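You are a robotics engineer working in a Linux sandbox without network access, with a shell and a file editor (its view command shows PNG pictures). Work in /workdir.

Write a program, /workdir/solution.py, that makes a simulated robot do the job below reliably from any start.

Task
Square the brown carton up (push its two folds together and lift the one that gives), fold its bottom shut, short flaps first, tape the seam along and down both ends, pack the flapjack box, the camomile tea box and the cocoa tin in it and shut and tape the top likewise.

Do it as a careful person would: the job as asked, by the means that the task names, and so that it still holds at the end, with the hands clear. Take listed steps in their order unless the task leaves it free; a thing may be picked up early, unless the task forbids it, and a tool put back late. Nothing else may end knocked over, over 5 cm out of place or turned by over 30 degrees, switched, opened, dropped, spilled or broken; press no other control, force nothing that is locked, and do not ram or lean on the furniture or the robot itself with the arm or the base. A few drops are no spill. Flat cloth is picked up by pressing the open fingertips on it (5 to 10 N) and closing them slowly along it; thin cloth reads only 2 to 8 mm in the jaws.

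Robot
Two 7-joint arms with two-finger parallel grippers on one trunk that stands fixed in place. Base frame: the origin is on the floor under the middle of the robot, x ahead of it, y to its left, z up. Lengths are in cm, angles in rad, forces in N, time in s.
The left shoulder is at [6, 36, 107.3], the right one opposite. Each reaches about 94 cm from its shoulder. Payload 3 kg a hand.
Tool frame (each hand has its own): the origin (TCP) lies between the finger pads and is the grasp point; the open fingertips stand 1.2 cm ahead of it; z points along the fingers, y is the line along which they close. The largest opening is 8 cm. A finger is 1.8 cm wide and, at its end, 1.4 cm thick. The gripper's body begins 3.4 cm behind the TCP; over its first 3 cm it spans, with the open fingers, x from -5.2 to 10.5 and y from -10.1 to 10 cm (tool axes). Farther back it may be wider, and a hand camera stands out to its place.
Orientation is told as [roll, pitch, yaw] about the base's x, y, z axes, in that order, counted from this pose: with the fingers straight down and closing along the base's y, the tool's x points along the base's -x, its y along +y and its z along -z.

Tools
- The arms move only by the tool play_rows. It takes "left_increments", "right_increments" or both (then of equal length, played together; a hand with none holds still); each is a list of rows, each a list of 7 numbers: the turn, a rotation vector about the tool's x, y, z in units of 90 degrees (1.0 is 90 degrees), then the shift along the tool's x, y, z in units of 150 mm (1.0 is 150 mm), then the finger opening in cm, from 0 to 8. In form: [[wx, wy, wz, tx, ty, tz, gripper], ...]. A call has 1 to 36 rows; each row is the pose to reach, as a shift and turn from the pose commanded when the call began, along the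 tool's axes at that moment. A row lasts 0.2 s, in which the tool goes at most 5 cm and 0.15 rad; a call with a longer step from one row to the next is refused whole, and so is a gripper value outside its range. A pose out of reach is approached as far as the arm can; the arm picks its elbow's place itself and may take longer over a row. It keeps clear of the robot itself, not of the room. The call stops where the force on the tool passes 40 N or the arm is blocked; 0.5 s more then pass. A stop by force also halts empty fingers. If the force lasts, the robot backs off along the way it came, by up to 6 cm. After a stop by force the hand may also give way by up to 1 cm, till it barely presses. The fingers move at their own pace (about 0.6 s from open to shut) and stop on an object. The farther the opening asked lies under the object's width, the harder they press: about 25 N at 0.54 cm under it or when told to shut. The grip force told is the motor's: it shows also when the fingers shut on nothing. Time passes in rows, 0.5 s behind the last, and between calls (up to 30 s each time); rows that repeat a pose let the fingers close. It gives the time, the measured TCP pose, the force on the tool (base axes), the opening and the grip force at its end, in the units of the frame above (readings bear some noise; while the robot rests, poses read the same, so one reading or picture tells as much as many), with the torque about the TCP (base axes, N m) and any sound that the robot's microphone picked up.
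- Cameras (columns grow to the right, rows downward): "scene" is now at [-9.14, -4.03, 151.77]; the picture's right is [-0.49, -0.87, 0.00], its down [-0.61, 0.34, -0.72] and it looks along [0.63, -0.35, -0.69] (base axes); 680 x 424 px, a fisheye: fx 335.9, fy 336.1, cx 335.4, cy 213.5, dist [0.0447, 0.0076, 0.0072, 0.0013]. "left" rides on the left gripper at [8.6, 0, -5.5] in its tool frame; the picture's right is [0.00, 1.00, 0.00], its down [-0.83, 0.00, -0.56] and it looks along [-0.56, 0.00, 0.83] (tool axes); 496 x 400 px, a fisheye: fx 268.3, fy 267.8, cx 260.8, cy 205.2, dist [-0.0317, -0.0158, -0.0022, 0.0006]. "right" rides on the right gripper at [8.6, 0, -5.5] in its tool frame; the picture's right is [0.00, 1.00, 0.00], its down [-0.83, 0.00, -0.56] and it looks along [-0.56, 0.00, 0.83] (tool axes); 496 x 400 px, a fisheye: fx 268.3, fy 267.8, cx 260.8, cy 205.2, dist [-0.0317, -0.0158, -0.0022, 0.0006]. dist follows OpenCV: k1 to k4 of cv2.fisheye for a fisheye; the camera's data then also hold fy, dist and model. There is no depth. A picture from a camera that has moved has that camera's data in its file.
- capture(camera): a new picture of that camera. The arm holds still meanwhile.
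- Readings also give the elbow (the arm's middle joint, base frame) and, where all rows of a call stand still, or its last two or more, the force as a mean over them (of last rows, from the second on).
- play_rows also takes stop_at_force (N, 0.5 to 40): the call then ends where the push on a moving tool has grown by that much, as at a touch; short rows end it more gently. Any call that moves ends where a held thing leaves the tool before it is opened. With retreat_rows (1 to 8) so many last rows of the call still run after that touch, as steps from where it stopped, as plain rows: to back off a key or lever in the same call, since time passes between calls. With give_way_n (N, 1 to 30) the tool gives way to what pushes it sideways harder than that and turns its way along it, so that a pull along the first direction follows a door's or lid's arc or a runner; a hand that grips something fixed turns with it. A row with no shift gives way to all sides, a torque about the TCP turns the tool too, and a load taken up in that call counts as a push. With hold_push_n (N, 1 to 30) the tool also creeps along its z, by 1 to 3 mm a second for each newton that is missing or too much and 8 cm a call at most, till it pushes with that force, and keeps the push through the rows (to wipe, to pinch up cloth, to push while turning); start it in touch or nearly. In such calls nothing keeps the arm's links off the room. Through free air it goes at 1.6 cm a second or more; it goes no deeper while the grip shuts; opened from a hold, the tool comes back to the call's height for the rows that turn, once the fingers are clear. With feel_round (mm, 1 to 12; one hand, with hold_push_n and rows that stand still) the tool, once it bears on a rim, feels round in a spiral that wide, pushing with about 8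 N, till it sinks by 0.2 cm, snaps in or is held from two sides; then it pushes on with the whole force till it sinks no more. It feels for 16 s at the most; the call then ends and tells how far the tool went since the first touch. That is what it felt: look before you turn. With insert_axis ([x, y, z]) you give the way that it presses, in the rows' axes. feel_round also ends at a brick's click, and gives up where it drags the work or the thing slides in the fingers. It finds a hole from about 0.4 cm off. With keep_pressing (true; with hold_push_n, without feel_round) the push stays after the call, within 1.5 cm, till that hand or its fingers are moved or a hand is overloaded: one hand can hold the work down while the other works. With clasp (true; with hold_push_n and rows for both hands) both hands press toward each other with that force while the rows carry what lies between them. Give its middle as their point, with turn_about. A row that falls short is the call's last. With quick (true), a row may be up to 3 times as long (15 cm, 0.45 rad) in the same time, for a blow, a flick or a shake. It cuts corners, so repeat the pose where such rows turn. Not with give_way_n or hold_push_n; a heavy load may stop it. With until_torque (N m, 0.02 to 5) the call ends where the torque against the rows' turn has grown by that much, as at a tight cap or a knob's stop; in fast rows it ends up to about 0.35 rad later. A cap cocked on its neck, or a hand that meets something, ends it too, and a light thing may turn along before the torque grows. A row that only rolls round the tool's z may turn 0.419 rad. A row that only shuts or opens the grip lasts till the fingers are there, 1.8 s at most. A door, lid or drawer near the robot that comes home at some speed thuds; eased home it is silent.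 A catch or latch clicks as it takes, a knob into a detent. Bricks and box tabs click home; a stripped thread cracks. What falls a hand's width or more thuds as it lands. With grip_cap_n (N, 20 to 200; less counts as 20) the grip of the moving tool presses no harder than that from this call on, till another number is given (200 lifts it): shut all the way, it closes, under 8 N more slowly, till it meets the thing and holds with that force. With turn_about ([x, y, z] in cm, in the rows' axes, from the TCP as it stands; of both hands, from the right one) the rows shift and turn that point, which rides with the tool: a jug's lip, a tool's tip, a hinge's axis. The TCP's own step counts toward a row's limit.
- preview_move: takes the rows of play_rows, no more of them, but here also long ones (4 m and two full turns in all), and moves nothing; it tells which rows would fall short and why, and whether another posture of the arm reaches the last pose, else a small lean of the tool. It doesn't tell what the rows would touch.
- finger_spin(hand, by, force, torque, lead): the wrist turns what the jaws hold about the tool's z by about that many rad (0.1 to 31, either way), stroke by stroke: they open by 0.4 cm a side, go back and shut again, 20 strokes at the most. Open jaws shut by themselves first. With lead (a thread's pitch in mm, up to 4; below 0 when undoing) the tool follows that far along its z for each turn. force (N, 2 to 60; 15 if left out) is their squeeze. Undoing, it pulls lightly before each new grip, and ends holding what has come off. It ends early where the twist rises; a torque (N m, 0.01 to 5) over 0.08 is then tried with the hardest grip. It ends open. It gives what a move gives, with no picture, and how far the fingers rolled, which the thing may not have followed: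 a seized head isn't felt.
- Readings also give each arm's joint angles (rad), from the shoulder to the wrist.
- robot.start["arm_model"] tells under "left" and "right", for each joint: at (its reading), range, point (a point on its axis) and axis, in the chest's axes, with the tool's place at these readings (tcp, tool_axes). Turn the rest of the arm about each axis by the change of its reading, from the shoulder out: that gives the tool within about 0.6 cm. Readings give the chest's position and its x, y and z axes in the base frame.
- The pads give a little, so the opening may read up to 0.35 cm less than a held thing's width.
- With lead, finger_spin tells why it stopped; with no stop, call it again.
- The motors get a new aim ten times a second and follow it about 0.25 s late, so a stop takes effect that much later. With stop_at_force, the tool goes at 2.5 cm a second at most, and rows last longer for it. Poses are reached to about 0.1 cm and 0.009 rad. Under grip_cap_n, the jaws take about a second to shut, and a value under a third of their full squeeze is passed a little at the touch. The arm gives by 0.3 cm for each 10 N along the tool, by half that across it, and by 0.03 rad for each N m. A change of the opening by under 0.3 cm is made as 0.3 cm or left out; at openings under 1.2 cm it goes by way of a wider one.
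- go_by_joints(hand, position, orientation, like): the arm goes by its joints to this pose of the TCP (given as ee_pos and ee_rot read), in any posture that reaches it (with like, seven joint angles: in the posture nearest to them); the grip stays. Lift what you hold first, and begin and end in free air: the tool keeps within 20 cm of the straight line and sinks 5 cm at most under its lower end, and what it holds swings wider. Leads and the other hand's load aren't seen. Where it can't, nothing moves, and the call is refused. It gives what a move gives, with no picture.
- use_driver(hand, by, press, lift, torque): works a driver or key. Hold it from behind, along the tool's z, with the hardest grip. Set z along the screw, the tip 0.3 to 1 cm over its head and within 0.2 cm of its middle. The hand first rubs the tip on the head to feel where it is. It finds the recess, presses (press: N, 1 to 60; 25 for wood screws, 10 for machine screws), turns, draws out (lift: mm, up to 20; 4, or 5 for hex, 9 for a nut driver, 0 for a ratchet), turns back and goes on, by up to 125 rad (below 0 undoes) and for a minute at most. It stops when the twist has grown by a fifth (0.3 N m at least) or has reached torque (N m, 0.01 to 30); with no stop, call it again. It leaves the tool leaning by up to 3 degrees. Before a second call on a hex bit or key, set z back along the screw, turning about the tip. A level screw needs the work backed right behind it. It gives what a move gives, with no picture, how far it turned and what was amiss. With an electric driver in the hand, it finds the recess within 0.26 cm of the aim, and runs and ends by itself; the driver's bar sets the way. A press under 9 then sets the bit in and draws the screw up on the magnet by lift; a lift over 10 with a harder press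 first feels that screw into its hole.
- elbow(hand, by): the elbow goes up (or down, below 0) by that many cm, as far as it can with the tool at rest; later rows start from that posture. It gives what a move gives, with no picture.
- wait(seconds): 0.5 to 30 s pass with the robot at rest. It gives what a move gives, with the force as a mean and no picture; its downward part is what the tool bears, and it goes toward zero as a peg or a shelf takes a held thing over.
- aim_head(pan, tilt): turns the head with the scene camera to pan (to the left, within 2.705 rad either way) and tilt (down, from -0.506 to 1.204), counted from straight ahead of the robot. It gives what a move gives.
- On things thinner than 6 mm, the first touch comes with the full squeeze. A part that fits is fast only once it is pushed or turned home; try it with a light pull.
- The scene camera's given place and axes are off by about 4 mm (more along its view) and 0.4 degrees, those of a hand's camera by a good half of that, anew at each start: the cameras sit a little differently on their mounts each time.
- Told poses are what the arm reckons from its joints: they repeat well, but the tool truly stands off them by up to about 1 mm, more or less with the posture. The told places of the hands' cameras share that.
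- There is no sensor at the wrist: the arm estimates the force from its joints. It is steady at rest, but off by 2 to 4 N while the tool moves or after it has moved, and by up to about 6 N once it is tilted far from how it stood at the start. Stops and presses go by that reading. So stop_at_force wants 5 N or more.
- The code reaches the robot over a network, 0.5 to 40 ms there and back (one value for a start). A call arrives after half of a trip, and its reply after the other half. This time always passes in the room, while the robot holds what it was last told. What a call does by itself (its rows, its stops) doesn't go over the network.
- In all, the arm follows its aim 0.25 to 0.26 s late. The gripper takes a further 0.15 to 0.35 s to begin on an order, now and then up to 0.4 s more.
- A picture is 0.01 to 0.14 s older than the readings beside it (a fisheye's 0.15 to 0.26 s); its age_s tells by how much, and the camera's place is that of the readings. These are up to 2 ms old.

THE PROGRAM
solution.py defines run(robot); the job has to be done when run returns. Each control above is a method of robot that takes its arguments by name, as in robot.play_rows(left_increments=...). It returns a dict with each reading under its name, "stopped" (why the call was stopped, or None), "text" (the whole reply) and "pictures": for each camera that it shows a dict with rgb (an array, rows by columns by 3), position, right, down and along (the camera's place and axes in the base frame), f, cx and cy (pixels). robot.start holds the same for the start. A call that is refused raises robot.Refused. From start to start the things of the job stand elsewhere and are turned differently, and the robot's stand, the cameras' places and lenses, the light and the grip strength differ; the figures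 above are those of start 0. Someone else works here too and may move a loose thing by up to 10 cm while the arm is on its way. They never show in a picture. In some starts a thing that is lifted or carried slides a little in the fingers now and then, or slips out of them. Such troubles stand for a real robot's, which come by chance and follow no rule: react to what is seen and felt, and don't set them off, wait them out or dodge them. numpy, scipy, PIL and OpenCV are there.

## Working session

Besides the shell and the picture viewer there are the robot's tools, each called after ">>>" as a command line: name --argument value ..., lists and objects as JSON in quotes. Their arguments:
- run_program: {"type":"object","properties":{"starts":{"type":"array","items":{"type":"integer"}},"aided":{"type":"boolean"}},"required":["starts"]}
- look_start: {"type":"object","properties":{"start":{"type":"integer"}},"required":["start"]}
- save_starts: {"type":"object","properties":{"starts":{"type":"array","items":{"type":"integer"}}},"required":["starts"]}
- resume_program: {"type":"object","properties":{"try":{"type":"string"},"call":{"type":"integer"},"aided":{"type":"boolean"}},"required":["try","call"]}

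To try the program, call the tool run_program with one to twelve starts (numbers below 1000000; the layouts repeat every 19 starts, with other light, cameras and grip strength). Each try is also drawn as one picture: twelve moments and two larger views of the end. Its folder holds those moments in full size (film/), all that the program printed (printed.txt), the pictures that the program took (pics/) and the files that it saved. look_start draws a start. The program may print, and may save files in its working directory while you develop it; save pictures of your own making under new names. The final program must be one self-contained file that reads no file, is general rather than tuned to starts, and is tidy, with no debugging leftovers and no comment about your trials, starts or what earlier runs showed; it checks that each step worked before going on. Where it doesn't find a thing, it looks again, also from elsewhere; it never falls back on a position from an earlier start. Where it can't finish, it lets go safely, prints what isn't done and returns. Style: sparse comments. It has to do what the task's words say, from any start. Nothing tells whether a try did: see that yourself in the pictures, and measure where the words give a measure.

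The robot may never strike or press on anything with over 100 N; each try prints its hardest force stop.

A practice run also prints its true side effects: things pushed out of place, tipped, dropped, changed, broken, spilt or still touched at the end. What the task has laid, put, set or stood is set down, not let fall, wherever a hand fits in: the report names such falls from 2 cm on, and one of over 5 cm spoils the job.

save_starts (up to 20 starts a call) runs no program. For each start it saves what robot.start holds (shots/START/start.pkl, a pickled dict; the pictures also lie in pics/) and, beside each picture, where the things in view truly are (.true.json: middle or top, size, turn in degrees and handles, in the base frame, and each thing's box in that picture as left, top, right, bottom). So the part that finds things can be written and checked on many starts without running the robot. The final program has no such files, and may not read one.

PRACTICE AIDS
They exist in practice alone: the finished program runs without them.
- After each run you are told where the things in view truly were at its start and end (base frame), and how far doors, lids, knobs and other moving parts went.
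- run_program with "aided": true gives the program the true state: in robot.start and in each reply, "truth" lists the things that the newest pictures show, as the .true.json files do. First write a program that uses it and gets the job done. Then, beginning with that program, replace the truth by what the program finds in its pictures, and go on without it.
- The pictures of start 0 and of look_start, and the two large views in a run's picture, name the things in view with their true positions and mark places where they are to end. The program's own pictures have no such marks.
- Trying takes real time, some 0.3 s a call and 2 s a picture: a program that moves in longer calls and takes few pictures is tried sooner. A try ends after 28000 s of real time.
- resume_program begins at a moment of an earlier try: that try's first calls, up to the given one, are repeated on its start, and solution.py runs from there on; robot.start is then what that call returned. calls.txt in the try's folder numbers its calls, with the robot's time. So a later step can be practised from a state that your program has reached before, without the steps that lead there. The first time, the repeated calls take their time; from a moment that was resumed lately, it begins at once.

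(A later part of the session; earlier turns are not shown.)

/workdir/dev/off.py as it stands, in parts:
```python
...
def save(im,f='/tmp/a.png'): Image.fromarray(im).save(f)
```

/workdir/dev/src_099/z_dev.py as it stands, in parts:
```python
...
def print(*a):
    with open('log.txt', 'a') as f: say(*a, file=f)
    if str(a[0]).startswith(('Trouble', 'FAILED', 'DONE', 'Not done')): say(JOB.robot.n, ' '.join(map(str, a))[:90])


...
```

```bash
cd /workdir; sed -n 520,989p src/d_job.py
```

```text
            gun = self.eyes.gun(self.view('right'))
        self.gun = gun or self.search('tape gun', self.eyes.gun, ['right'])
        return self.gun

    def plan_poke(self, start, end):
        """The easiest way for the right fingertips from one point to another, as (ease, first pose, last pose)."""
        carton, gun = self.carton.blocks(), self.gun.blocks()

        def plan(R):
            lowest = R[:, :2] @ (np.clip(-4 * R[2, :2], -1, 1) * (0.9, 1.4))
            first, last = tip_at(start - lowest, R), tip_at(end - lowest, R)
            room = min(clearance('right', first, carton), clearance('right', last, carton),
                       clearance('right', first, gun) + 1, spare_reach('right', first + Z * 4),
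                       spare_reach('right', last), 2)
            return min(room, 6 * room) - abs(wrap(yaw_of(R) - 20)) / 200 - R[2, 2], first, last

        return best(plan(rot(toward(side + 90), tilt) @ down(yaw)) for side in (-175, -140, -105, -70)
                    for tilt in (0, 15, 30, 42) for yaw in range(-75, 166, 15))

    def hover(self, pose):
        require(spare_reach('right', pose) > -1, 'the tape gun is out of reach')
        self.go(100, right=pose + Z * 4 - pose.R[:, 2] * 10)
        self.arms.travel(2, right=[pose + Z * 4, pose + Z * 1.5])

    def rake_gun(self):
        """Draws a flat gun toward open table with the fingertips on its plate or handle."""
        A, gun = self.arms, self.gun
        spots = [gun.point(k, 1, 5.5) for k in (7.6, 3, 11)] if gun.tilt else [gun.point(k, 0, 4.6) for k in (-2, -8)]
        stroke = at_height(GUN_READY.point(0) + X * 4 - spots[0], 0)
        stroke = unit(stroke) * np.clip(np.linalg.norm(stroke), 6, 22)
        plans = [self.plan_poke(spot, spot + stroke) for spot in np.roll(spots, 1 - self.nudges, 0)]
        first = (plans[0] if plans[0][0] > 0 else best(plans))[1]
        self.hover(first)
        require(A.touch('right', first - Z * 1.8), 'the fingers missed the tape gun')
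        press = A.aim['right'] - Z * 0.4
        self.gun = replace(gun, place=gun.place + stroke)
        A.move('right', press, press + stroke, step=1.2)
        A.travel(right=[A.aim['right'] + Z * 10])

    def lean_gun_over(self):
        """Grips the roll of a gun that stands on edge and leans it till it falls flat; gives whether there is room."""
        A, gun, carton = self.arms, self.gun, self.carton.blocks()

        def plan(side, R):
            foot = gun.point(7.6) + toward(gun.yaw + side) * 2.6
            arm = gun.point(7.6, 0, 5.7) - R[:, 2] * 3.4 - foot
            turns = [rot(toward(gun.yaw), -side * k / 8) for k in range(5)]
            ways = [Pose(foot + turn @ arm, turn @ R, 8.0) for turn in turns]
            ends = ways[0], ways[-1] - ways[-1].R[:, 2] * 4
            room = min(*(min(clearance('right', e, carton), spare_reach('right', e) - 2) for e in ends),
                       clearance('right', ways[0], gun.blocks()[1:]), ways[-1].p[0] - self.front - 4)
            ease = min(room, 1.5) + (side == gun.tilt) - abs(wrap(yaw_of(R) - 30)) / 90
            return (ease, ways) if room > 0.5 else (-np.inf, None)

        ways = best(plan(side, down(gun.yaw + swing, pitch))
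                    for side in (90, -90) for swing in (0, 180) for pitch in (-25, 25, 35))[1]
        if not ways:
            return False
        self.go(100, right=ways[0] - ways[0].R[:, 2] * 5 + Z * 2)
        A.approach('right', ways[0])
        A.grip('right', 5.3, 0.9, force=20)
        A.move('right', *[way.opened(0.0) for way in ways], step=1.5, turn=0.1)
        A.release('right')
        self.gun = None
        clear = ways[-1] - ways[-1].R[:, 2] * 5
        A.travel(2, right=[clear, clear + Z * 10])
        return True

    def topple_gun(self):
        """Pushes a gun that stands on edge toward open table, where it may tip over."""
        top = self.gun.point(7.6, 0, 10.9)
        onward = unit(at_height(GUN_READY.point(0, 4) - top, 0))

        def plan(angle):
            way, broadside = toward(self.gun.yaw + angle), abs(cs(angle)[1])
            ease, first, last = self.plan_poke(top - way * (8.5 - 3 * broadside) - Z * 2.8, top + way * 4)
            return ease + 4 * broadside + 1.5 * way @ onward, first, last

        _, first, last = best(map(plan, range(0, 360, 30)))
        self.hover(first)
        self.arms.approach('right', first)
        self.gun = None
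        self.arms.move('right', last, step=0.8)
        self.arms.travel(right=[last + Z * 10])

    def tail_hold(self, gun, goal):
        turn = np.clip(wrap(goal.yaw - gun.yaw), -135, 135)
        yaws = [wrap(gun.yaw + k, MIDDLE_YAW['right']) for k in (0, 180)]
        yaw = min(yaws, key=lambda y: max(abs(y - 45), abs(y + turn - 45), 150))
        return Pose(gun.point(-6, 0, GUN_HEIGHT), down(yaw, -10 if yaw == yaws[0] else 10), 6.0), turn

    def drag_gun(self, goal):
        A, gun = self.arms, self.gun
        hold, turn = self.tail_hold(gun, goal)
        self.go(88, right=hold + Z * 5)
        A.approach('right', hold)
        A.grip('right', 2.25, 0.4)
        ways = []
        for share in np.linspace(0, 1, 9)[1:]:
            self.gun = replace(gun, place=gun.place + (goal.place - gun.place) * share, yaw=gun.yaw + turn * share)
            ways.append(Pose(self.gun.point(-6, 0, GUN_HEIGHT), rot(Z, turn * share) @ hold.R))
        A.move('right', *ways, step=2, turn=0.1)
        A.release('right', 6.0)
        A.travel(right=[ways[-1] + Z * 8])

    def flip_gun(self):
        """Lets the gun swing down from its tail, turns it about its length and lays it down again."""
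        A, gun = self.arms, self.gun

        def raised(angle, spin, lift=0.0):
            co, si = cs(angle)
            return Pose(gun.point(19.4 - 28.7 * co, 0, 28.7 * si + 2.6 * co + lift),
                        down(gun.yaw, -30) @ rot(Z, -spin))

        hold = raised(0, 0).opened(5.0)
        A.travel(right=[hold + Z * 5])
        A.approach('right', hold)
        A.grip('right', 2.25, 0.4, force=20)
        A.move('right', *[raised(a, 0) for a in range(10, 61, 10)], raised(60, 0, 4), step=2.5)
        A.move('right', *[raised(60, spin, 4) for spin in (60, 120, 180)])
        A.move('right', *[raised(a, 180) for a in range(60, -1, -10)], step=2)
        A.release('right', 5.0)
        self.gun = Gun(gun.place, gun.yaw)
        A.travel(right=[A.aim['right'] + Z * 10])

    def bring_gun(self, goal):
        for _ in range(14):
            gun = self.gun or self.see_gun(None)
            ready = gun.lies_at(GUN_READY)
            pose = gun_raised(gun, 0) if ready else self.tail_hold(gun, goal)[0]
            gun = self.see_gun(None if self.awkward(gun) else pose)
            self.gun_home = self.gun_home or gun
            target = GUN_READY if gun.tilt else goal
            self.nudges += self.awkward(gun)
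            if gun.on_edge:
                if self.nudges % 3 == 0 or not self.lean_gun_over():
                    self.topple_gun()
            elif self.awkward(gun):
                self.rake_gun()
            elif not gun.lies_at(target):
                self.drag_gun(target)
            elif ready and gun.tilt:
                self.flip_gun()
            elif ready or target is self.gun_home:
                return gun
        raise Trouble('the tape gun does not come to its place')

    def take_gun(self):
        A, gun = self.arms, self.bring_gun(GUN_READY)
        hold = gun_raised(gun, 0).opened(6.0)
        A.travel(right=[hold + Z * 4])
        A.approach('right', hold)
        A.grip('right', 2.25, 0.4)
        self.gun = None
        A.move('right', *[gun_raised(gun, a) for a in (5, 15, 25, 35, 45, 55)], step=2, turn=0.1)

    def lay_gun_down(self, headroom):
        """Takes the gun away over the carton, so that it stays above the table, and lays it down nose first."""
        A, box = self.arms, self.carton
        s, t, roller = box.along, box.across, roller_at(A.aim['right'])
        ways = [gun_raised(GUN_READY, a) for a in (55, 45, 35, 25, 15, 5, 0)]
        if (roller - box.place) @ t > -11:
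            tail = A.aim['right'].R @ rot(Y, -GUN_PITCH) @ X
            lean = np.clip(np.degrees(np.arctan2(-tail @ s, tail @ Z)), -50, 36)
            clear, high = roller + s * np.clip((roller - box.place) @ s, -2, 2), box.rim + headroom
            A.move('right', gun_pose(clear, t, lean), gun_pose(at_height(clear, high), t, lean / 4),
                   gun_pose(at_height(box.place + s * 4 - t * 15, high), t, 0), step=3)
        A.move('right', ways[0] + Z * 2, ways[0], step=3, turn=0.1)
        A.move('right', *ways[1:], step=2, turn=0.1)
        A.release('right', 6.0)
        self.gun = GUN_READY
        A.travel(right=[ways[-1] + Z * 12])

    def fetch_gun(self, stance):
        """Brings the gun to the far end while the left hand goes on holding the seam."""
        A, hold = self.arms, self.arms.aim['left']
        for _ in range(6):
            box = self.see_carton(stance, hands=['right'])
            require(box.taped or box.flaps['right'] > 62, 'the long flaps are not shut')
            try:
                self.take_gun()
                s, t = box.along, box.across
                end = at_height(box.place + s * 15, box.rim - 0.8)
                A.move('right', gun_pose(at_height(end - t * 22, TABLE + 9), t, 0), gun_pose(end - t * 13, t, -30),
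                       step=3, turn=0.1)
                require(self.eyes.gun_sits_well(self.view('right'), A.measured('right')), 'the tape gun has slid')
                A.move('right', gun_pose(end, t, -30), step=3)
                return box
            except Trouble as trouble:
                self.recover(trouble, ['right'])
                A.move('left', hold)
        raise Trouble('the tape gun cannot be held')

    def run_tape(self, box):
        """Rolls tape up the far end, along the seam and down the near end, and cuts it."""
        A, s, t = self.arms, box.along, box.across
        top = at_height(box.place, box.rim + 0.22)

        def pose(along, height, lean):
            return gun_pose(top + s * along + Z * height, t, lean)

        def roll(*ways, step=0.5, turn=0.06):
            """Gives whether tape was heard to come off the roll."""
            A.move('right', *[pose(*w) for w in ways], step=step, turn=turn)
            lag = roller_at(A.measured('right')) - roller_at(A.aim['right'])
            require(abs(lag @ s) < 0.9, 'the roller is stuck')
            return A.heard('rip')

        def feel(axis, *way):
            """Finds a face with the roller; the arm's giving under a light press confirms the touch."""
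            deepest, gives = pose(*way), 0.0
            require(A.touch('right', deepest, 5, 0.1), 'the roller missed the carton')
            while gives < 0.2:
                require((A.aim['right'].p - deepest.p) @ axis > -0.4, 'the roller missed the carton')
                A.move('right', A.aim['right'] - axis * 0.35)
                gives = (A.measured('right').p - A.aim['right'].p) @ axis
            return (roller_at(A.aim['right']) - top) @ axis + gives - 0.3

        climb = FAR_END[box.stance]
        roll((14, *climb[0]), step=2, turn=0.12)
        A.sync('right')
        wall = feel(s, 10.6, *climb[0])
        require(wall < 13.5, 'the tape gun has slid')
        runs = [roll((wall, height, lean)) for height, lean in climb]
        roll(*[(wall - 0.85 + 0.95 * cs(a)[0], 1.05 * cs(a)[1], lean) for a, lean in ((30, -58), (60, -28), (90, 0))])
        roll((wall - 1.45, 1.5, 2), (wall - 2.2, 2.0, 2))
        level = feel(Z, wall - 2.2, -0.6, 2)
        runs += [roll((along, level, 2)) for along in (wall - 2.2, 7.5, 3)]
        require(any(runs), 'no tape comes off the gun')

        # The tape holds the flaps now, so the left hand makes way and holds the carton by its edge.
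        edges = [tip_at(top + t * 6.3 - s * swing / 10, leaning(toward(box.yaw + 90 + swing), 48), 0.9, 4.0)
                 for swing in (0, 8, 16, 24)]
        edge = next((e for e in edges if spare_reach('left', e) > 5), edges[-1])
        A.move('left', A.aim['left'] + Z * 3, A.aim['left'] + Z * 11 - s * 3 + t * 7, step=1.5)
        with suppress(self.robot.Refused):
            A.repose('left', edge + Z * 10 + t * 3 - s * 3, EDGE_JOINTS)
        A.travel(left=[edge + Z * 5 + t * 3 - s * 3, edge + Z * 0.6])
        A.move('left', edge - Z * 0.95, step=0.3)
        roll((-4, level, 2), step=0.8)
        roll((-10.5, level, 2), step=0.8)
        roll((-12.3, level + 0.15, 2))
        roll((-13.5, level + 0.15, 20), (-13.9, -1.1, 82), step=1, turn=0.12)
        wall = -feel(-s, -10.8, -1.1, 82)
        roll((wall, -1.1, 82), (wall, -4.8, 82))
        for lean in (60, 45, 38, 32, 26):
            if not A.heard('snap'):
                roll((wall, -4.8, lean))
        roll((wall - 2, -4.8, 36), step=1, turn=0.12)
        A.both([edge + Z * 8 + t * 3 - s * 3], [pose(wall - 2, 3, 10)], step=2)

    def hold_shut(self, box):
        if max(box.long_flaps) < 25 and min(box.flaps['far'], box.flaps['near']) < 47:
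            box = self.fold_short_flaps(self.bring_to_place(box))
        if box.flaps['right'] < 25:
            box = self.bring_to_place(box)
        require(apart(box.place, self.work) < 15 and abs(box.yaw - SEAM_YAW) < 30, 'the carton is too far out of place')
        if not box.shut:
            return self.fold_long_flaps(box)
        self.go(box.rim + 13, left=self.seam_hold(box, -4))
        self.press_seam(box)

    def sealed(self, box):
        """Checks the tape, looking more squarely at the ends where in doubt."""
        for hand, swing in (('right', -20), ('left', 160)):
            if box.shut and self.eyes.untaped(self.views, box):
                side = toward(box.yaw + swing)
                self.go(**{hand: within_reach(hand, Pose(at_height(box.place + side * 18, box.rim + 12),
                                                         leaning(side, 0), 8.0))})
                self.views.append(self.view(hand))
        return box.shut and not self.eyes.untaped(self.views, box)

    def seal(self, stance):
        for _ in range(4):
            if not self.gun:
                self.bring_gun(GUN_READY)
            box = self.see_carton(stance)
            if self.sealed(box):
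                return
            self.hold_shut(box)
            self.run_tape(self.fetch_gun(stance))
            self.lay_gun_down(3.5)
        raise Trouble('the tape does not hold')

    # Turning over and packing

    def roll_over(self, box):
        """Clasps the carton between the hands and rolls it end over end."""
        A, first = self.arms, 90 * (box.stance == ON_END)

        def clasp(angle, stand_off, lift=0.0):
            co, si = cs(angle)
            share = max(0, angle - first) / (180 - first)
            t = toward(box.yaw + (SEAM_YAW - box.yaw) * share + 90)
            height = max(11.5 * co, -7.35 * co) + 11.35 * si + lift
            middle = box.place + (self.work - box.place) * share + Z * height
            pivot = leaning(rot(Z, 12 * (1 - share) * (box.yaw < SEAM_YAW - 4)) @ t, 60)
            return (tip_at(middle + t * (7.85 + stand_off), pivot, -0.9),
                    tip_at(middle - t * (7.85 + stand_off), frame(t, -Z) @ rot(Z, angle), gap=8.0))

        def play(*states, **options):
            pairs = [clasp(*state) for state in states]
            A.both([p[0] for p in pairs], [p[1] for p in pairs], **options)

        left, right = clasp(first, 2.5)
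        self.go(right=ASIDE['right'])
        A.repose('right', clasp(0, 12.5, 14)[1], FLIP_JOINTS)
        A.both([left + Z * 12, left], [clasp(first, 4.5, 2)[1], right], step=3)
        play((first, 0.5), (first, -0.35), step=0.5)
        require(A.force('left') @ box.across > 3 and A.force('right') @ box.across < -3, 'the carton is not clasped')
        self.carton = Carton(UPRIGHT, self.work, SEAM_YAW)
        play((first, -0.35, 2.5), step=0.7)
        play(*[(angle, -0.35, 2.5) for angle in range(first + 5, 181, 5)])
        play((180, -0.35), step=0.4)
        play((180, 3), step=1)
        left, right = clasp(180, 6)
        A.travel(left=[left + Z * 22], right=[right + Z * 22 - self.carton.across * 6])
        A.repose('right', self.look_pose('right', self.work), LOOK_JOINTS['right'])

    def turn_over(self):
        box = self.see_carton(*[BOTTOM_UP] if self.carton.stance == BOTTOM_UP else [BOTTOM_UP, ON_END, UPRIGHT])
        for _ in range(3):
            if box.stance == UPRIGHT:
                return
            self.roll_over(box)
            box = self.see_carton(ON_END, UPRIGHT)
        require(box.stance == UPRIGHT, 'the carton does not turn over')

    def spread_flaps(self):
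        """Bends the long top flaps out of the way."""
        box = self.see_carton(UPRIGHT)
        if min(box.long_flaps) > -25:
            box = self.bring_to_place(box)
        box = self.bend_out(box, -110)
        require(max(box.long_flaps) < -40, 'the top flaps are not spread')

    def raise_flaps(self):
        """Pushes the spread flaps nearly upright again, from both sides at once."""
        pushes = dict.fromkeys(HANDS, 8)
        for _ in range(5):
            box = self.see_carton(UPRIGHT)
            if min(box.long_flaps) > -18:
                return

            def pushing(side, angle):
                spot = box.flap_point(side, angle, FLAP) - Z * 1.2 if angle < 0 else box.flap_point(side, angle, 6.3)
                return tip_at(spot, leaning(box.outward(side), max(angle, 0)), -0.9)

            pushes = {h: pushes[h] + 7 * (box.flaps[h] <= -18) for h in HANDS}
            self.go(box.rim + 13, **{h: pushing(h, box.flaps[h]) + box.outward(h) * 2 for h in HANDS})
            strokes = {h: [pushing(h, a) for a in np.linspace(box.flaps[h], pushes[h], 10)] for h in HANDS}
            self.arms.play(strokes, step=0.8)
            self.arms.play({h: [pushing(h, -25) + box.outward(h) * 2] for h in HANDS}, step=1.5)
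        raise Trouble('the top flaps do not come up')

    def put_in(self, name):
        A, box = self.arms, self.see_carton(UPRIGHT)
        s, t = box.along, box.across
        self.go(right=ASIDE['right'])
        pitch, offset, aside = PACKING[name]
        hold = self.take(name, [(pitch, offset)], PACKING_DEPTH, 99)
        if not hold:
            self.park(name, 99)
            hold = self.take(name, [(pitch, offset)], PACKING_DEPTH, 99)
        require(hold, f'the {name} cannot be taken')
        width, height = self.items[name].size[1], self.items[name].size[2] - PACKING_DEPTH
        R, middle = down(box.yaw - 90, pitch), box.place + t * aside
        under = [i.place[2] + i.size[2] for i in self.inside.values() if i.distance(middle) < 2.6]
        goal = Pose(at_height(middle + s * 0.3, max(under + [TABLE + 0.5]) + height), R, 0.0)
        ways = [hold.opened(0.0) + Z * 2, (goal + t * 24).at(90), (goal + t * 20).at(97), goal.at(97)]
        A.play({'left': A.unwound('left', ways)})
        A.sync('left')

        # The hand is nearly as long as the carton, so it has to lean to reach an end.
        def leant(angle, lift=0.0):
            co, si = cs(angle)
            spot = middle - s * 4.3 * (angle / 35) ** 1.5 + Z * (0.9 + height * co + width / 2 * si + lift)
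            return Pose(spot, rot(t, angle) @ R)

        if name == TIN or name == TEA and under:
            A.move('left', goal.at(91), leant(0, 1.5 + 5.6 * bool(under)), step=1.5)
            A.move('left', *[leant(a, 0.8 + (35 - a) / 4 * bool(under)) for a in (12, 24, 35)], leant(35),
                   step=0.6, turn=0.08)
            A.release('left')
            A.move('left', leant(35, 3), leant(18, 3.5), leant(0, 4), step=1, turn=0.1)
        else:
            A.move('left', goal.at(91), goal + Z * 1.5, step=1.5)
            self.set_down(goal, width + 1.2)
        A.move('left', A.aim['left'].at(101), step=2)

    def look_inside(self, name):
        box = self.carton
        self.go(102, left=Pose(at_height(box.place + box.across * 1.3, 102), down(box.yaw - 90, 10), 8.0))
        return self.eyes.packed(self.view('left'), name, box)

    def pack(self):
        for name in PACKING:
            for _ in range(6):
                if name in self.inside:
                    break
                try:
                    self.put_in(name)
                except Trouble as trouble:
                    self.recover(trouble)
                packed = self.look_inside(name)
                if packed:
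                    self.inside[name] = packed
                    del self.items[name]
                else:
                    self.find_item(name)
            require(name in self.inside, f'the {name} is not in the carton')

    def put_gun_back(self):
        self.go(left=ASIDE['left'])
        self.bring_gun(self.gun_home)
        self.go(**ASIDE)

    def recover(self, trouble, hands=HANDS):
        """Puts down what is held, opens the hands and backs them off."""
        print('Trouble:', trouble)
        A = self.arms
        A.sync(*hands)

        def unload():
            if 'right' in hands and A.held['right'] and not self.gun:
                self.lay_gun_down(9)

        def lower():
            for h in hands:
                if A.held[h]:
                    A.touch(h, A.aim[h].at(TABLE + 1.5), 6, 0.3)

        def let_go():
            A.held.update(dict.fromkeys(hands, 0.0))
            A.play({h: [A.aim[h].opened(min(8.0, A.width(h) + 1.5))] for h in hands})

        def back_off():
            A.play({h: [A.aim[h] - A.aim[h].R[:, 2] * 2 + Z * 3] for h in hands if A.aim[h].p[2] < 104}, step=1.5)
            A.play({h: [within_reach(h, A.aim[h].at(max(A.aim[h].p[2], 90)))] for h in hands}, step=2)

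        def straighten():
            for h in hands:
                if A.aim[h].R[2, 2] > -0.6 or A.joints(h)[5] < 0:
                    with suppress(Trouble):
                        A.travel(**{h: [A.aim[h].at(max(A.aim[h].p[2], 106))]})
                    A.repose(h, ASIDE[h].at(110), REST_JOINTS)

        for action in (unload, lower, let_go, back_off, straighten):
            with suppress(Trouble, self.robot.Refused):
                action()

    def attempt(self, step):
        for _ in range(6):
            try:
                step()
                return True
            except Exception as trouble:
                self.recover(trouble)
        return False

    def steps(self):
        return [('look round', self.survey), ('clear the table', self.clear_table),
                ('square the carton up', self.square_up),
                ('shut and tape the bottom', lambda: self.seal(BOTTOM_UP)),
                ('turn the carton over', self.turn_over), ('open its top', self.spread_flaps),
                ('pack the three things', self.pack), ('raise the top flaps', self.raise_flaps),
                ('shut and tape the top', lambda: self.seal(UPRIGHT)),
                ('put the tape gun back', self.put_gun_back)]
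```

```bash
cd /workdir; cat src/a_base.py src/b_things.py src/e_run.py
```

```text
"""Square up a flat carton, seal its bottom, pack three things and seal its top."""
from contextlib import suppress
from dataclasses import dataclass, field, replace

import cv2
import numpy as np
from scipy.spatial.transform import Rotation

# Lengths are in cm and angles in degrees.
X, Y, Z = np.eye(3)
HANDS = ('left', 'right')
OTHER = {'left': 'right', 'right': 'left'}
TABLE = 74.0
STRAIGHT_DOWN = np.diag([-1.0, 1.0, -1.0])
SHOULDER = {'left': np.array([6, 36, 107.3]), 'right': np.array([6, -36, 107.3])}
MIDDLE_YAW = {'left': -55, 'right': 45}


class Trouble(Exception):
    """A step did not go as planned."""


def require(condition, complaint):
    if not condition:
        raise Trouble(complaint)


def V(*values):
    return np.array(values, float)


def unit(v):
    return v / np.linalg.norm(v)


def cs(angle):
    return np.cos(np.radians(angle)), np.sin(np.radians(angle))


def toward(angle):
    return V(*cs(angle), 0)


def heading(v):
    return np.degrees(np.arctan2(v[1], v[0]))


def wrap(angle, middle=0, period=360):
    return (angle - middle + period / 2) % period + middle - period / 2


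def at_height(p, z):
    return V(p[0], p[1], z)


def apart(p, q):
    return np.hypot(p[0] - q[0], p[1] - q[1])


def rot(axis, angle):
    return Rotation.from_rotvec(unit(axis) * np.radians(angle)).as_matrix()


def turn_between(Ra, Rb):
    return Rotation.from_matrix(Ra.T @ Rb).as_rotvec()


def blend(Ra, Rb, share):
    return Ra @ Rotation.from_rotvec(turn_between(Ra, Rb) * share).as_matrix()


def frame(z, x):
    z = unit(z)
    x = unit(x - z * (x @ z))
    return np.column_stack([x, np.cross(z, x), z])


def down(yaw, pitch=0):
    """Fingers down; yaw 0 has the camera toward the robot, and pitch raises the camera."""
    return rot(Z, yaw) @ STRAIGHT_DOWN @ rot(Y, pitch)


def leaning(side, tilt, camera_below=True):
    """Fingers down, with the wrist leaning toward a side."""
    return down(heading(side) + 180, -tilt) if camera_below else down(heading(side), tilt)


def yaw_of(R):
    q = Rotation.from_matrix(R @ STRAIGHT_DOWN).as_quat()
    return 2 * np.degrees(np.arctan2(q[2], q[3]))


@dataclass
class Pose:
    p: np.ndarray
    R: np.ndarray
    gap: float = None

    def __add__(self, shift):
        return Pose(self.p + shift, self.R, self.gap)

    def __sub__(self, shift):
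        return self + -shift

    def at(self, z):
        return Pose(at_height(self.p, z), self.R, self.gap)

    def opened(self, gap):
        return Pose(self.p, self.R, gap)


def tip_at(point, R, edge=0.0, gap=0.0):
    """The pose that puts the fingertips, or their edge at tool x = edge, on a point."""
    return Pose(point - R @ V(edge, 0, 1.2), R, gap)


def wrist_at(hand, pose):
    behind = pose.p - 21 * pose.R[:, 2]
    return behind + frame(pose.R[:, 2], SHOULDER[hand] - behind)[:, 0] * 8.8


def spare_reach(hand, pose):
    return 71 - np.linalg.norm(wrist_at(hand, pose) - SHOULDER[hand])


def within_reach(hand, pose):
    return pose + unit(at_height(SHOULDER[hand] - pose.p, 0)) * max(0, 4 - spare_reach(hand, pose))


class Arms:
    """Turns poses in the base frame into rows, and keeps track of what each hand was told."""

    def __init__(self, robot):
        self.robot, self.reply, self.settled = robot, robot.start, None
        self.aim = {h: self.measured(h).opened(8.0) for h in HANDS}
        self.held = dict.fromkeys(HANDS, 0.0)

    def measured(self, hand):
        R = Rotation.from_euler('xyz', self.reply[hand + '_ee_rot']).as_matrix()
        return Pose(V(*self.reply[hand + '_ee_pos']), R @ STRAIGHT_DOWN)

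    def force(self, hand):
        return V(*self.reply[hand + '_contact_force'])

    def width(self, hand):
        return self.reply[hand + '_width']

    def joints(self, hand):
        return V(*self.reply[hand + '_joint angles'])

    def heard(self, sound):
        return any(sound in line for line in self.reply['text'].split('\n') if 'heard' in line)

    def sync(self, *hands):
        for h in hands:
            self.aim[h] = self.measured(h).opened(self.aim[h].gap)

    def row(self, hand, pose):
        aim = self.aim[hand]
        turn = turn_between(aim.R, pose.R) / (np.pi / 2)
        return [float(v) for v in (*turn, *(aim.R.T @ (pose.p - aim.p) / 15), pose.gap)]

    def path(self, hand, ways, step, turn):
        last, poses = self.aim[hand], []
        for way in ways:
            gap = last.gap if way.gap is None else way.gap
            count = int(np.ceil(max(0.1, np.linalg.norm(way.p - last.p) / step,
                                    np.linalg.norm(turn_between(last.R, way.R)) / turn)))
            poses += [Pose(last.p + (way.p - last.p) * k / count, blend(last.R, way.R, k / count), gap)
                      for k in range(1, count + 1)]
            last = poses[-1]
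        return poses

    def play(self, ways, step=4.0, turn=0.14, **options):
        paths = {h: self.path(h, w, step, turn) for h, w in ways.items()}
        count = max(map(len, paths.values()), default=0)
        paths = {h: p + p[-1:] * (count - len(p)) for h, p in paths.items()}
        for first in range(0, count, 36):
            part = {h: p[first:first + 36] for h, p in paths.items()}
            self.reply = self.robot.play_rows(
                **{h + '_increments': [self.row(h, pose) for pose in p] for h, p in part.items()}, **options)
            self.aim.update({h: p[-1] for h, p in part.items()})
            stopped, meant = self.reply['stopped'], dict(self.aim)
            if stopped:
                self.sync(*HANDS)
            self.check_holds()
            # Shut, empty fingers that brush a flap can be taken for a hold.
            if any(map(self.lost, HANDS)):
                done = first + int(stopped.split()[3]) - 1
                rest = {h: paths[h][done:] if h in paths else [meant[h]] for h in HANDS}
                return self.play(rest, step, turn, **options)
            if stopped:
                require('as much as was asked' in stopped, stopped)
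                return True
            for h in part:
                if h + ' hand out of reach' in self.reply['text']:
                    self.sync(h)
                    goal, got = part[h][-1], self.aim[h]
                    require(np.linalg.norm(goal.p - got.p) < 1.5 and
                            np.linalg.norm(turn_between(goal.R, got.R)) < 0.15, f'the {h} hand fell short')
        return False

    def lost(self, hand):
        return f'({hand} hand): the held thing left' in (self.reply['stopped'] or '')

    def check_holds(self):
        for h in HANDS:
            if self.held[h] and (self.lost(h) or self.width(h) < self.held[h] * 0.4):
                self.held[h] = 0.0
                self.sync(h)
                raise Trouble(f'a thing slipped out of the {h} hand')

    def move(self, hand, *ways, **options):
        return self.play({hand: ways}, **options)

    def both(self, left, right, **options):
        return self.play({'left': left, 'right': right}, **options)

    def touch(self, hand, pose, force=5, step=0.2):
        """Goes on till it feels something. A stop relaxes the other hand too, so that one presses again."""
        other = self.aim[OTHER[hand]]
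        touched = self.move(hand, pose, step=step, stop_at_force=force)
        if np.linalg.norm(other.p - self.aim[OTHER[hand]].p) > 0.2:
            self.move(OTHER[hand], other, step=0.3)
        return touched

    def approach(self, hand, pose):
        """The last stretch toward a loose thing, which may not be where it was."""
        require(not self.touch(hand, pose, 8, 0.3), f'something is in the way of the {hand} hand')

    def unwound(self, hand, ways):
        """Adds poses so that the wrist turns the way round that its joint allows."""
        last, poses = self.aim[hand], []
        for way in ways:
            a, b = (wrap(yaw_of(R), MIDDLE_YAW[hand]) for R in (last.R, way.R))
            for share in (1 / 3, 2 / 3) if abs(a - b) > 90 else ():
                tilt = blend(rot(Z, -a) @ last.R, rot(Z, -b) @ way.R, share)
                pose = Pose(last.p + (way.p - last.p) * share, rot(Z, a + (b - a) * share) @ tilt, way.gap)
                poses.append(within_reach(hand, pose))
            poses.append(way)
            last = way
        return poses

    def travel(self, step=4.0, **ways):
        """Goes through free air."""
        self.play({h: self.unwound(h, w) for h, w in ways.items()}, step=step)
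        self.sync(*ways)

    def repose(self, hand, pose, joints):
        """Goes by the joints to a pose, in the posture nearest to the given one."""
        R = pose.R @ STRAIGHT_DOWN
        yaw = np.arctan2(R[1, 0], R[0, 0])
        R = rot(Z, -np.degrees(yaw)) @ R
        angles = np.arctan2(-R[1, 2], R[1, 1]), np.arctan2(-R[2, 0], R[0, 0]), yaw
        self.reply = self.robot.go_by_joints(hand=hand, position=pose.p.tolist(),
                                             orientation=[float(a) for a in angles], like=list(joints))
        self.sync(hand)

    def grip(self, hand, width, slack, force=200):
        self.move(hand, self.aim[hand].opened(0.0), grip_cap_n=force)
        require(abs(self.width(hand) - width) < slack, f'the {hand} hand missed its hold')
        self.held[hand] = self.width(hand)

    def release(self, hand, gap=8.0):
        self.held[hand] = 0.0
        self.move(hand, self.aim[hand].opened(min(gap, 8.0)))

    def picture(self, camera):
        if self.reply is not self.settled:
            self.reply = self.settled = self.robot.wait(seconds=0.5)
        return self.robot.capture(camera=camera)['pictures'][camera]


TIN, FLAPJACK, TEA = 'cocoa tin', 'flapjack box', 'camomile tea box'
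SIZES = {TIN: (5.4, 5.4, 5.6), FLAPJACK: (13.0, 4.6, 4.2), TEA: (11.0, 5.2, 4.8)}
TOPPLED_TIN = (5.4, 5.6, 5.4)
LYING, BOTTOM_UP, ON_END, UPRIGHT = 'lying', 'bottom up', 'on end', 'upright'
GUN_STANCES = ((0, 0), (180, 4), (-90, 21), (90, 7), (-90, -49))
HALF_LENGTH, HALF_WIDTH, WALL, FLAP, BOARD, TAPE = 11.0, 7.5, 11.1, 7.5, 0.35, 4.8


@dataclass
class Block:
    """A thing's middle on the table, the heading of its length, and its length, width and height."""
    place: np.ndarray
    yaw: float
    size: tuple
    name: str = ''

    @property
    def round(self):
        return self.size == SIZES[TIN]

    def distance(self, points):
        """How far points are from the thing, or from the room under it."""
        local = np.abs((points - self.place) @ rot(Z, self.yaw))
        if self.round:
            outside = np.hypot(local[..., 0], local[..., 1]) - self.size[0] / 2
        else:
            outside = np.maximum(local[..., 0] - self.size[0] / 2, local[..., 1] - self.size[1] / 2)
        return np.maximum(outside, points[..., 2] - TABLE - self.size[2])


@dataclass
class Carton:
    """Place is the middle of the wall underneath if it is lying, and else about the middle of the footprint."""
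    stance: str
    place: np.ndarray
    yaw: float
    skew: float = 87.0
    flaps: dict = field(default_factory=dict)
    taped: bool = False

    @property
    def along(self):
        return toward(self.yaw)

    @property
    def across(self):
        return toward(self.yaw + 90)

    @property
    def rim(self):
        """The height of the upper long flaps' hinges; the short flaps' lie one board lower."""
        return TABLE + WALL + (FLAP + 0.05 if self.stance == BOTTOM_UP else 0.2)

    @property
    def shut(self):
        """Whether both long flaps lie farther down than they would stay by themselves."""
        return min(self.long_flaps) > 64

    @property
    def long_flaps(self):
        return [self.flaps.get(side, 0) for side in HANDS]

    def outward(self, side):
        return {'far': self.along, 'near': -self.along, 'left': self.across, 'right': -self.across}[side]

    def flap_point(self, side, angle, radius, proud=BOARD):
        """A point of an upper flap that is folded in by an angle, proud of its inner face."""
        half, hinge = (HALF_WIDTH, self.rim) if side in HANDS else (HALF_LENGTH, self.rim - BOARD)
        co, si = cs(angle)
        return at_height(self.place + self.outward(side) * (half - radius * si + proud * co),
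                         hinge + radius * co + proud * si)

    def blocks(self):
        height = self.rim - TABLE
        if self.shut:
            return [Block(self.place, self.yaw, (23.5, 16.5, height + 1))]
        return [Block(self.place, self.yaw, (23.5, 16.5, height + FLAP)),
                Block(self.place, self.yaw, (22.5, 30, height + 4.5))]


@dataclass
class Gun:
    """Place is under the handle just behind the roll and yaw points to the nose; tilt is about its length."""
    place: np.ndarray
    yaw: float
    tilt: int = 0
    rise: int = 0

    @property
    def on_edge(self):
        return abs(self.tilt) == 90

    def point(self, ahead, left=0.0, height=0.0):
        return self.place + toward(self.yaw) * ahead + toward(self.yaw + 90) * left * cs(self.tilt)[0] + Z * height

    def blocks(self):
        if not self.on_edge:
            return []
        return [Block(self.point(7.6), self.yaw, (10.6, 5.2, 10.9)),
                Block(self.point(16 if self.rise > 0 else 0), self.yaw, (8, 5.2, 16 if self.rise > 0 else 21))]

    def lies_at(self, other):
        return apart(self.place, other.place) < 2.5 and abs(wrap(self.yaw - other.yaw)) < 8


def run(robot):
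    job = Job(robot)
    steps = job.steps()
    while steps and job.attempt(steps[0][1]):
        steps.pop(0)
    if not steps:
        print('The carton is packed and taped.')
        return
    print('Not done:', '; '.join(name for name, _ in steps))
    if job.gun_home and len(steps) > 1:
        job.attempt(job.put_gun_back)
    job.attempt(lambda: job.go(**ASIDE))
```

```bash
cd /workdir; ls runs/103_start123 runs/103_start123/film; python -c "
from PIL import Image
im=Image.open('runs/103_start123/film.png'); print(im.size)
import glob
for f in sorted(glob.glob('runs/103_start123/film/*')): print(f, Image.open(f).size)"
```

```text
runs/103_start123:
calls.txt
film
film.png
pics
printed.txt
solution.py

runs/103_start123/film:
00_0s.png
01_39s.png
02_72s.png
03_110s.png
04_163s.png
05_233s.png
06_293s.png
07_408s.png
08_563s.png
09_703s.png
10_825s.png
11_964s.png
(1280, 1000)
runs/103_start123/film/00_0s.png (640, 400)
runs/103_start123/film/01_39s.png (640, 400)
runs/103_start123/film/02_72s.png (640, 400)
runs/103_start123/film/03_110s.png (640, 400)
runs/103_start123/film/04_163s.png (640, 400)
runs/103_start123/film/05_233s.png (640, 400)
runs/103_start123/film/06_293s.png (640, 400)
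runs/103_start123/film/07_408s.png (640, 400)
runs/103_start123/film/08_563s.png (640, 400)
runs/103_start123/film/09_703s.png (640, 400)
runs/103_start123/film/10_825s.png (640, 400)
runs/103_start123/film/11_964s.png (640, 400)
```

```bash
cd /workdir; cat > dev/ends.py <<'E'
import sys
from PIL import Image, ImageDraw
run=sys.argv[1]; starts=sys.argv[2:]
W,H=640,400
cols=3
rows=(len(starts)+cols-1)//cols
out=Image.new('RGB',(cols*W,rows*H))
for k,s in enumerate(starts):
    im=Image.open(f'runs/{run}_start{s}/film.png').convert('RGB')
    c=im.crop((0,600,640,1000)) if True else None
    ImageDraw.Draw(c).text((5,380),s,fill=(255,255,0))
    out.paste(c,((k%cols)*W,(k//cols)*H))
out.save('/tmp/ends.png')
E
python dev/ends.py 103 123 124 125 126 127 128 129 130 131 132 133 134
```

```text
(no output)
```

View /tmp/ends.png

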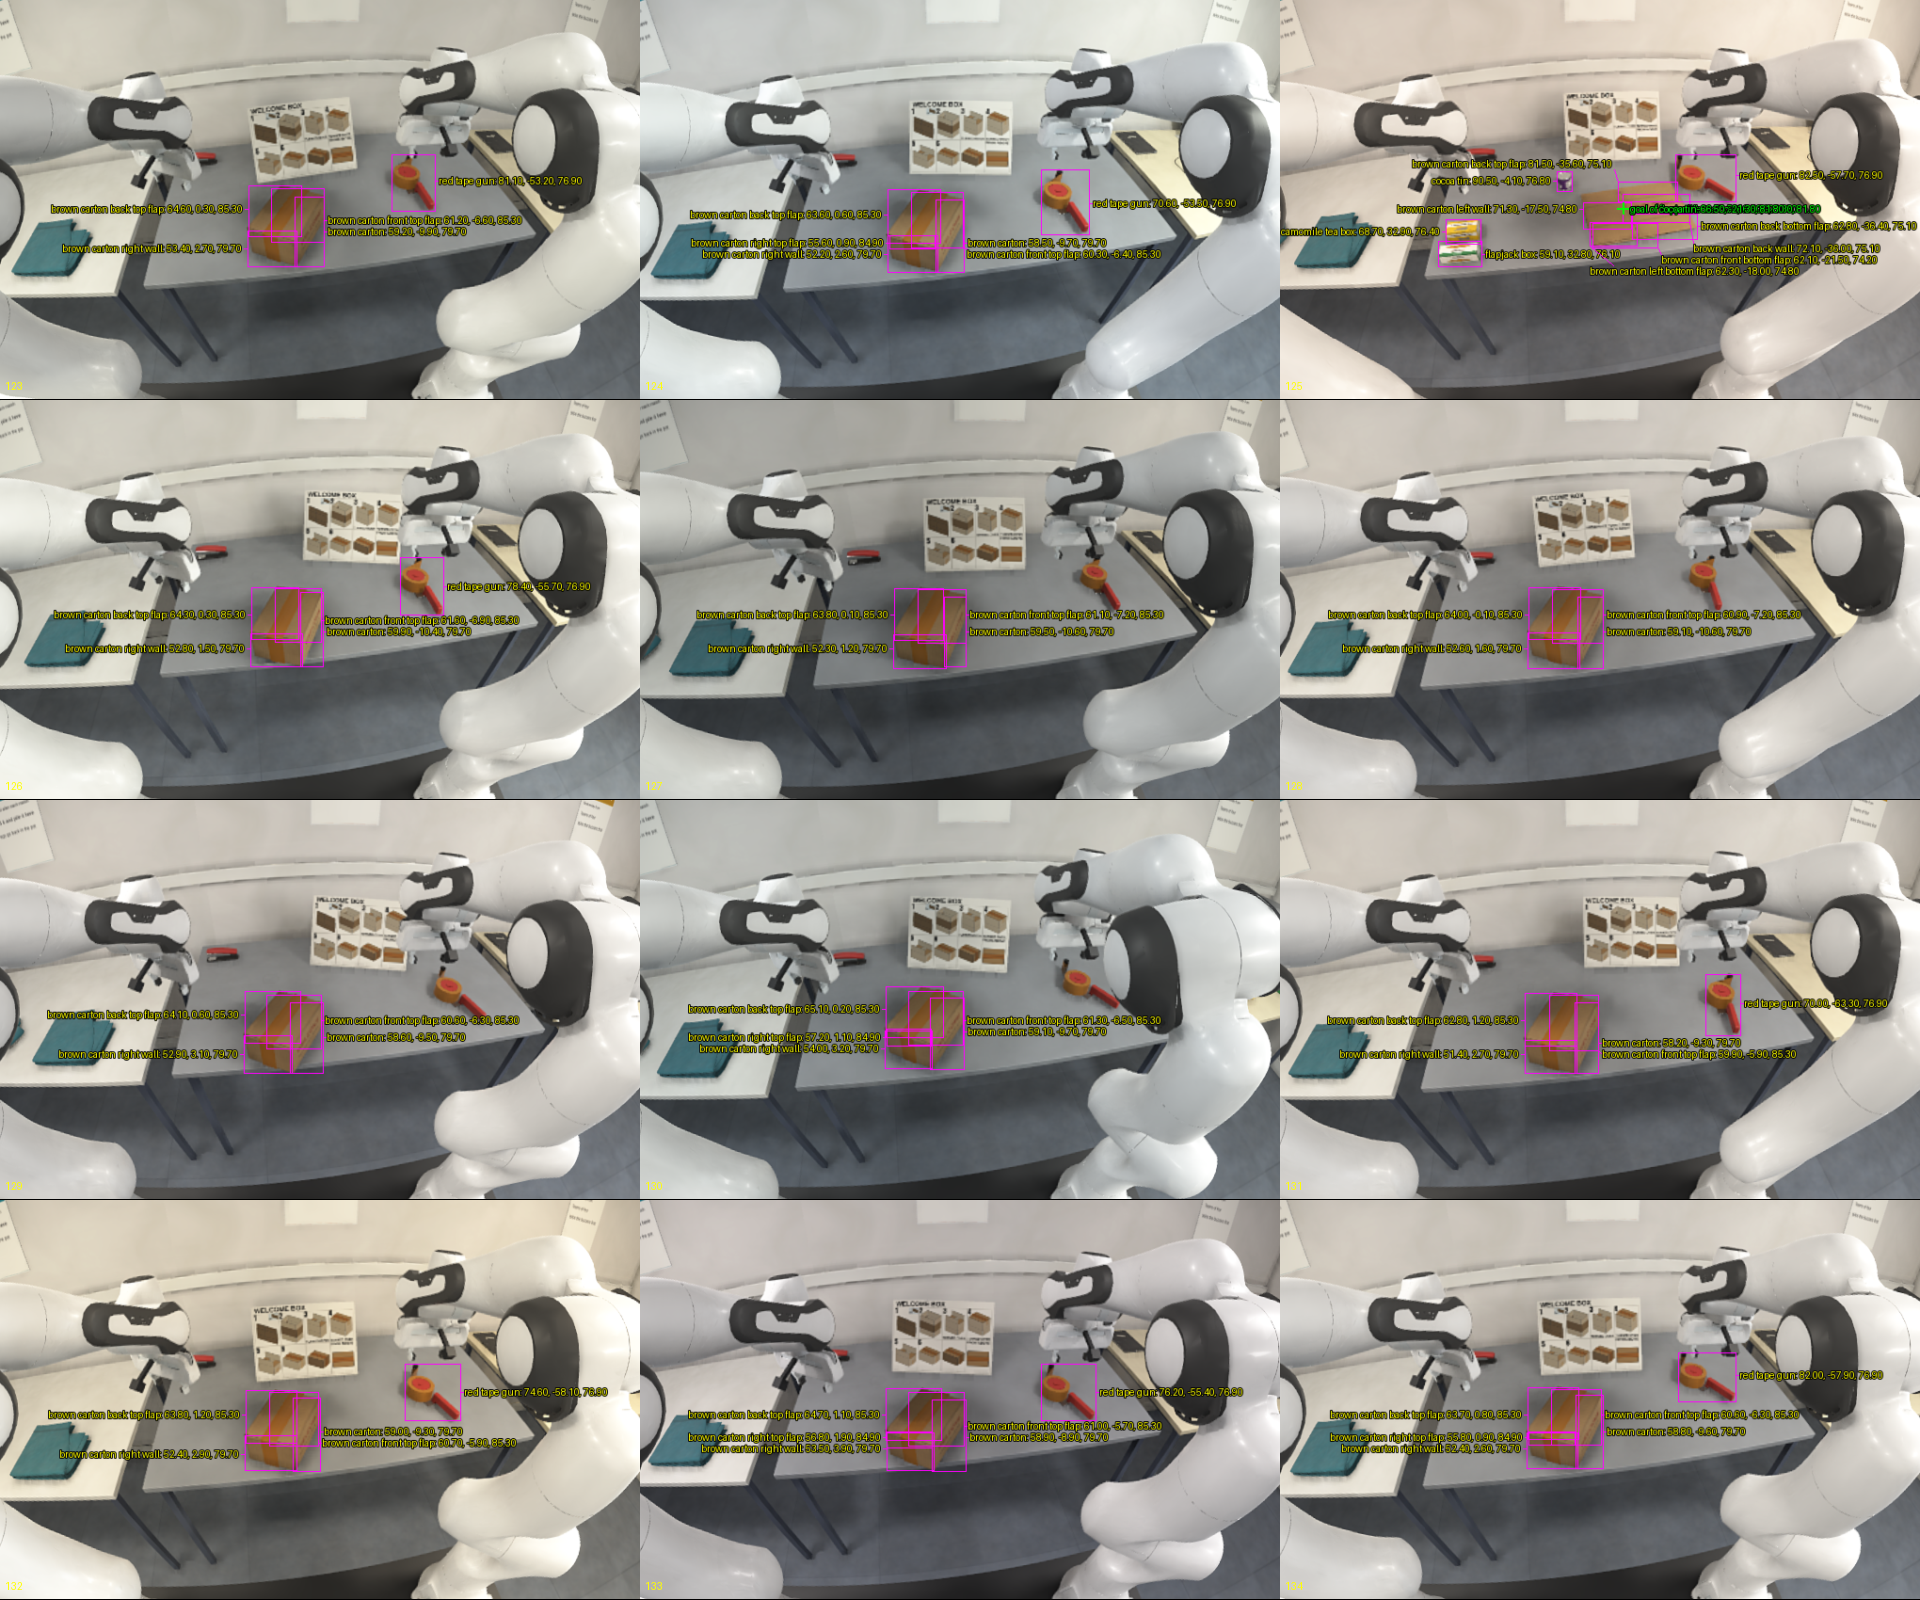

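```bash
cd /workdir; sed -i 's/im.crop((0,600,640,1000)) if True else None/im.crop((640,600,1280,1000)) if run.endswith("b") else im.crop((0,600,640,1000))/; s#runs/{run}_start#runs/{run.rstrip("b")}_start#' dev/ends.py; python dev/ends.py 103b 123 124 126 127 128 129 130 131 132; sed -n 30,70p runs/103_start125/calls.txt | cut -c1-200; cat runs/103_start125/printed.txt | head -20
```

```text
30 56.0 s wait
31 56.0 s capture
32 57.5 s play_rows
33 61.4 s play_rows
34 63.1 s play_rows
35 64.3 s play_rows
36 65.8 s play_rows
37 67.1 s play_rows
38 70.4 s play_rows
39 71.5 s wait
40 71.5 s capture
41 75.0 s play_rows
42 76.1 s wait
43 76.1 s capture
44 77.8 s play_rows
45 78.9 s play_rows
46 80.4 s play_rows
47 81.3 s play_rows
48 84.4 s play_rows
49 85.5 s wait
50 85.5 s capture
51 89.2 s play_rows
52 90.2 s wait
53 90.3 s capture
54 91.8 s play_rows
55 92.9 s play_rows
56 94.4 s play_rows
57 95.3 s play_rows
58 98.4 s play_rows
59 99.5 s wait
60 99.5 s capture
61 103.2 s play_rows
62 104.3 s wait
63 104.3 s capture
64 105.8 s play_rows
65 106.9 s play_rows
66 108.3 s play_rows
67 109.2 s play_rows
68 112.2 s play_rows
69 113.2 s wait
70 113.2 s capture
Trouble: the left hand missed its hold
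Trouble: the left hand fell short
Trouble: the left hand fell short
Trouble: the left hand fell short
Trouble: the left hand fell short
Trouble: the left hand fell short
Trouble: the left hand fell short
Trouble: the table is not clear
Trouble: the left hand fell short
Trouble: the left hand fell short
Trouble: the left hand fell short
Trouble: the left hand fell short
Trouble: the left hand fell short
Trouble: the left hand fell short
Trouble: the left hand fell short
Trouble: the left hand fell short
Trouble: the left hand fell short
Trouble: the table is not clear
Trouble: the left hand fell short
Trouble: the left hand fell short
```

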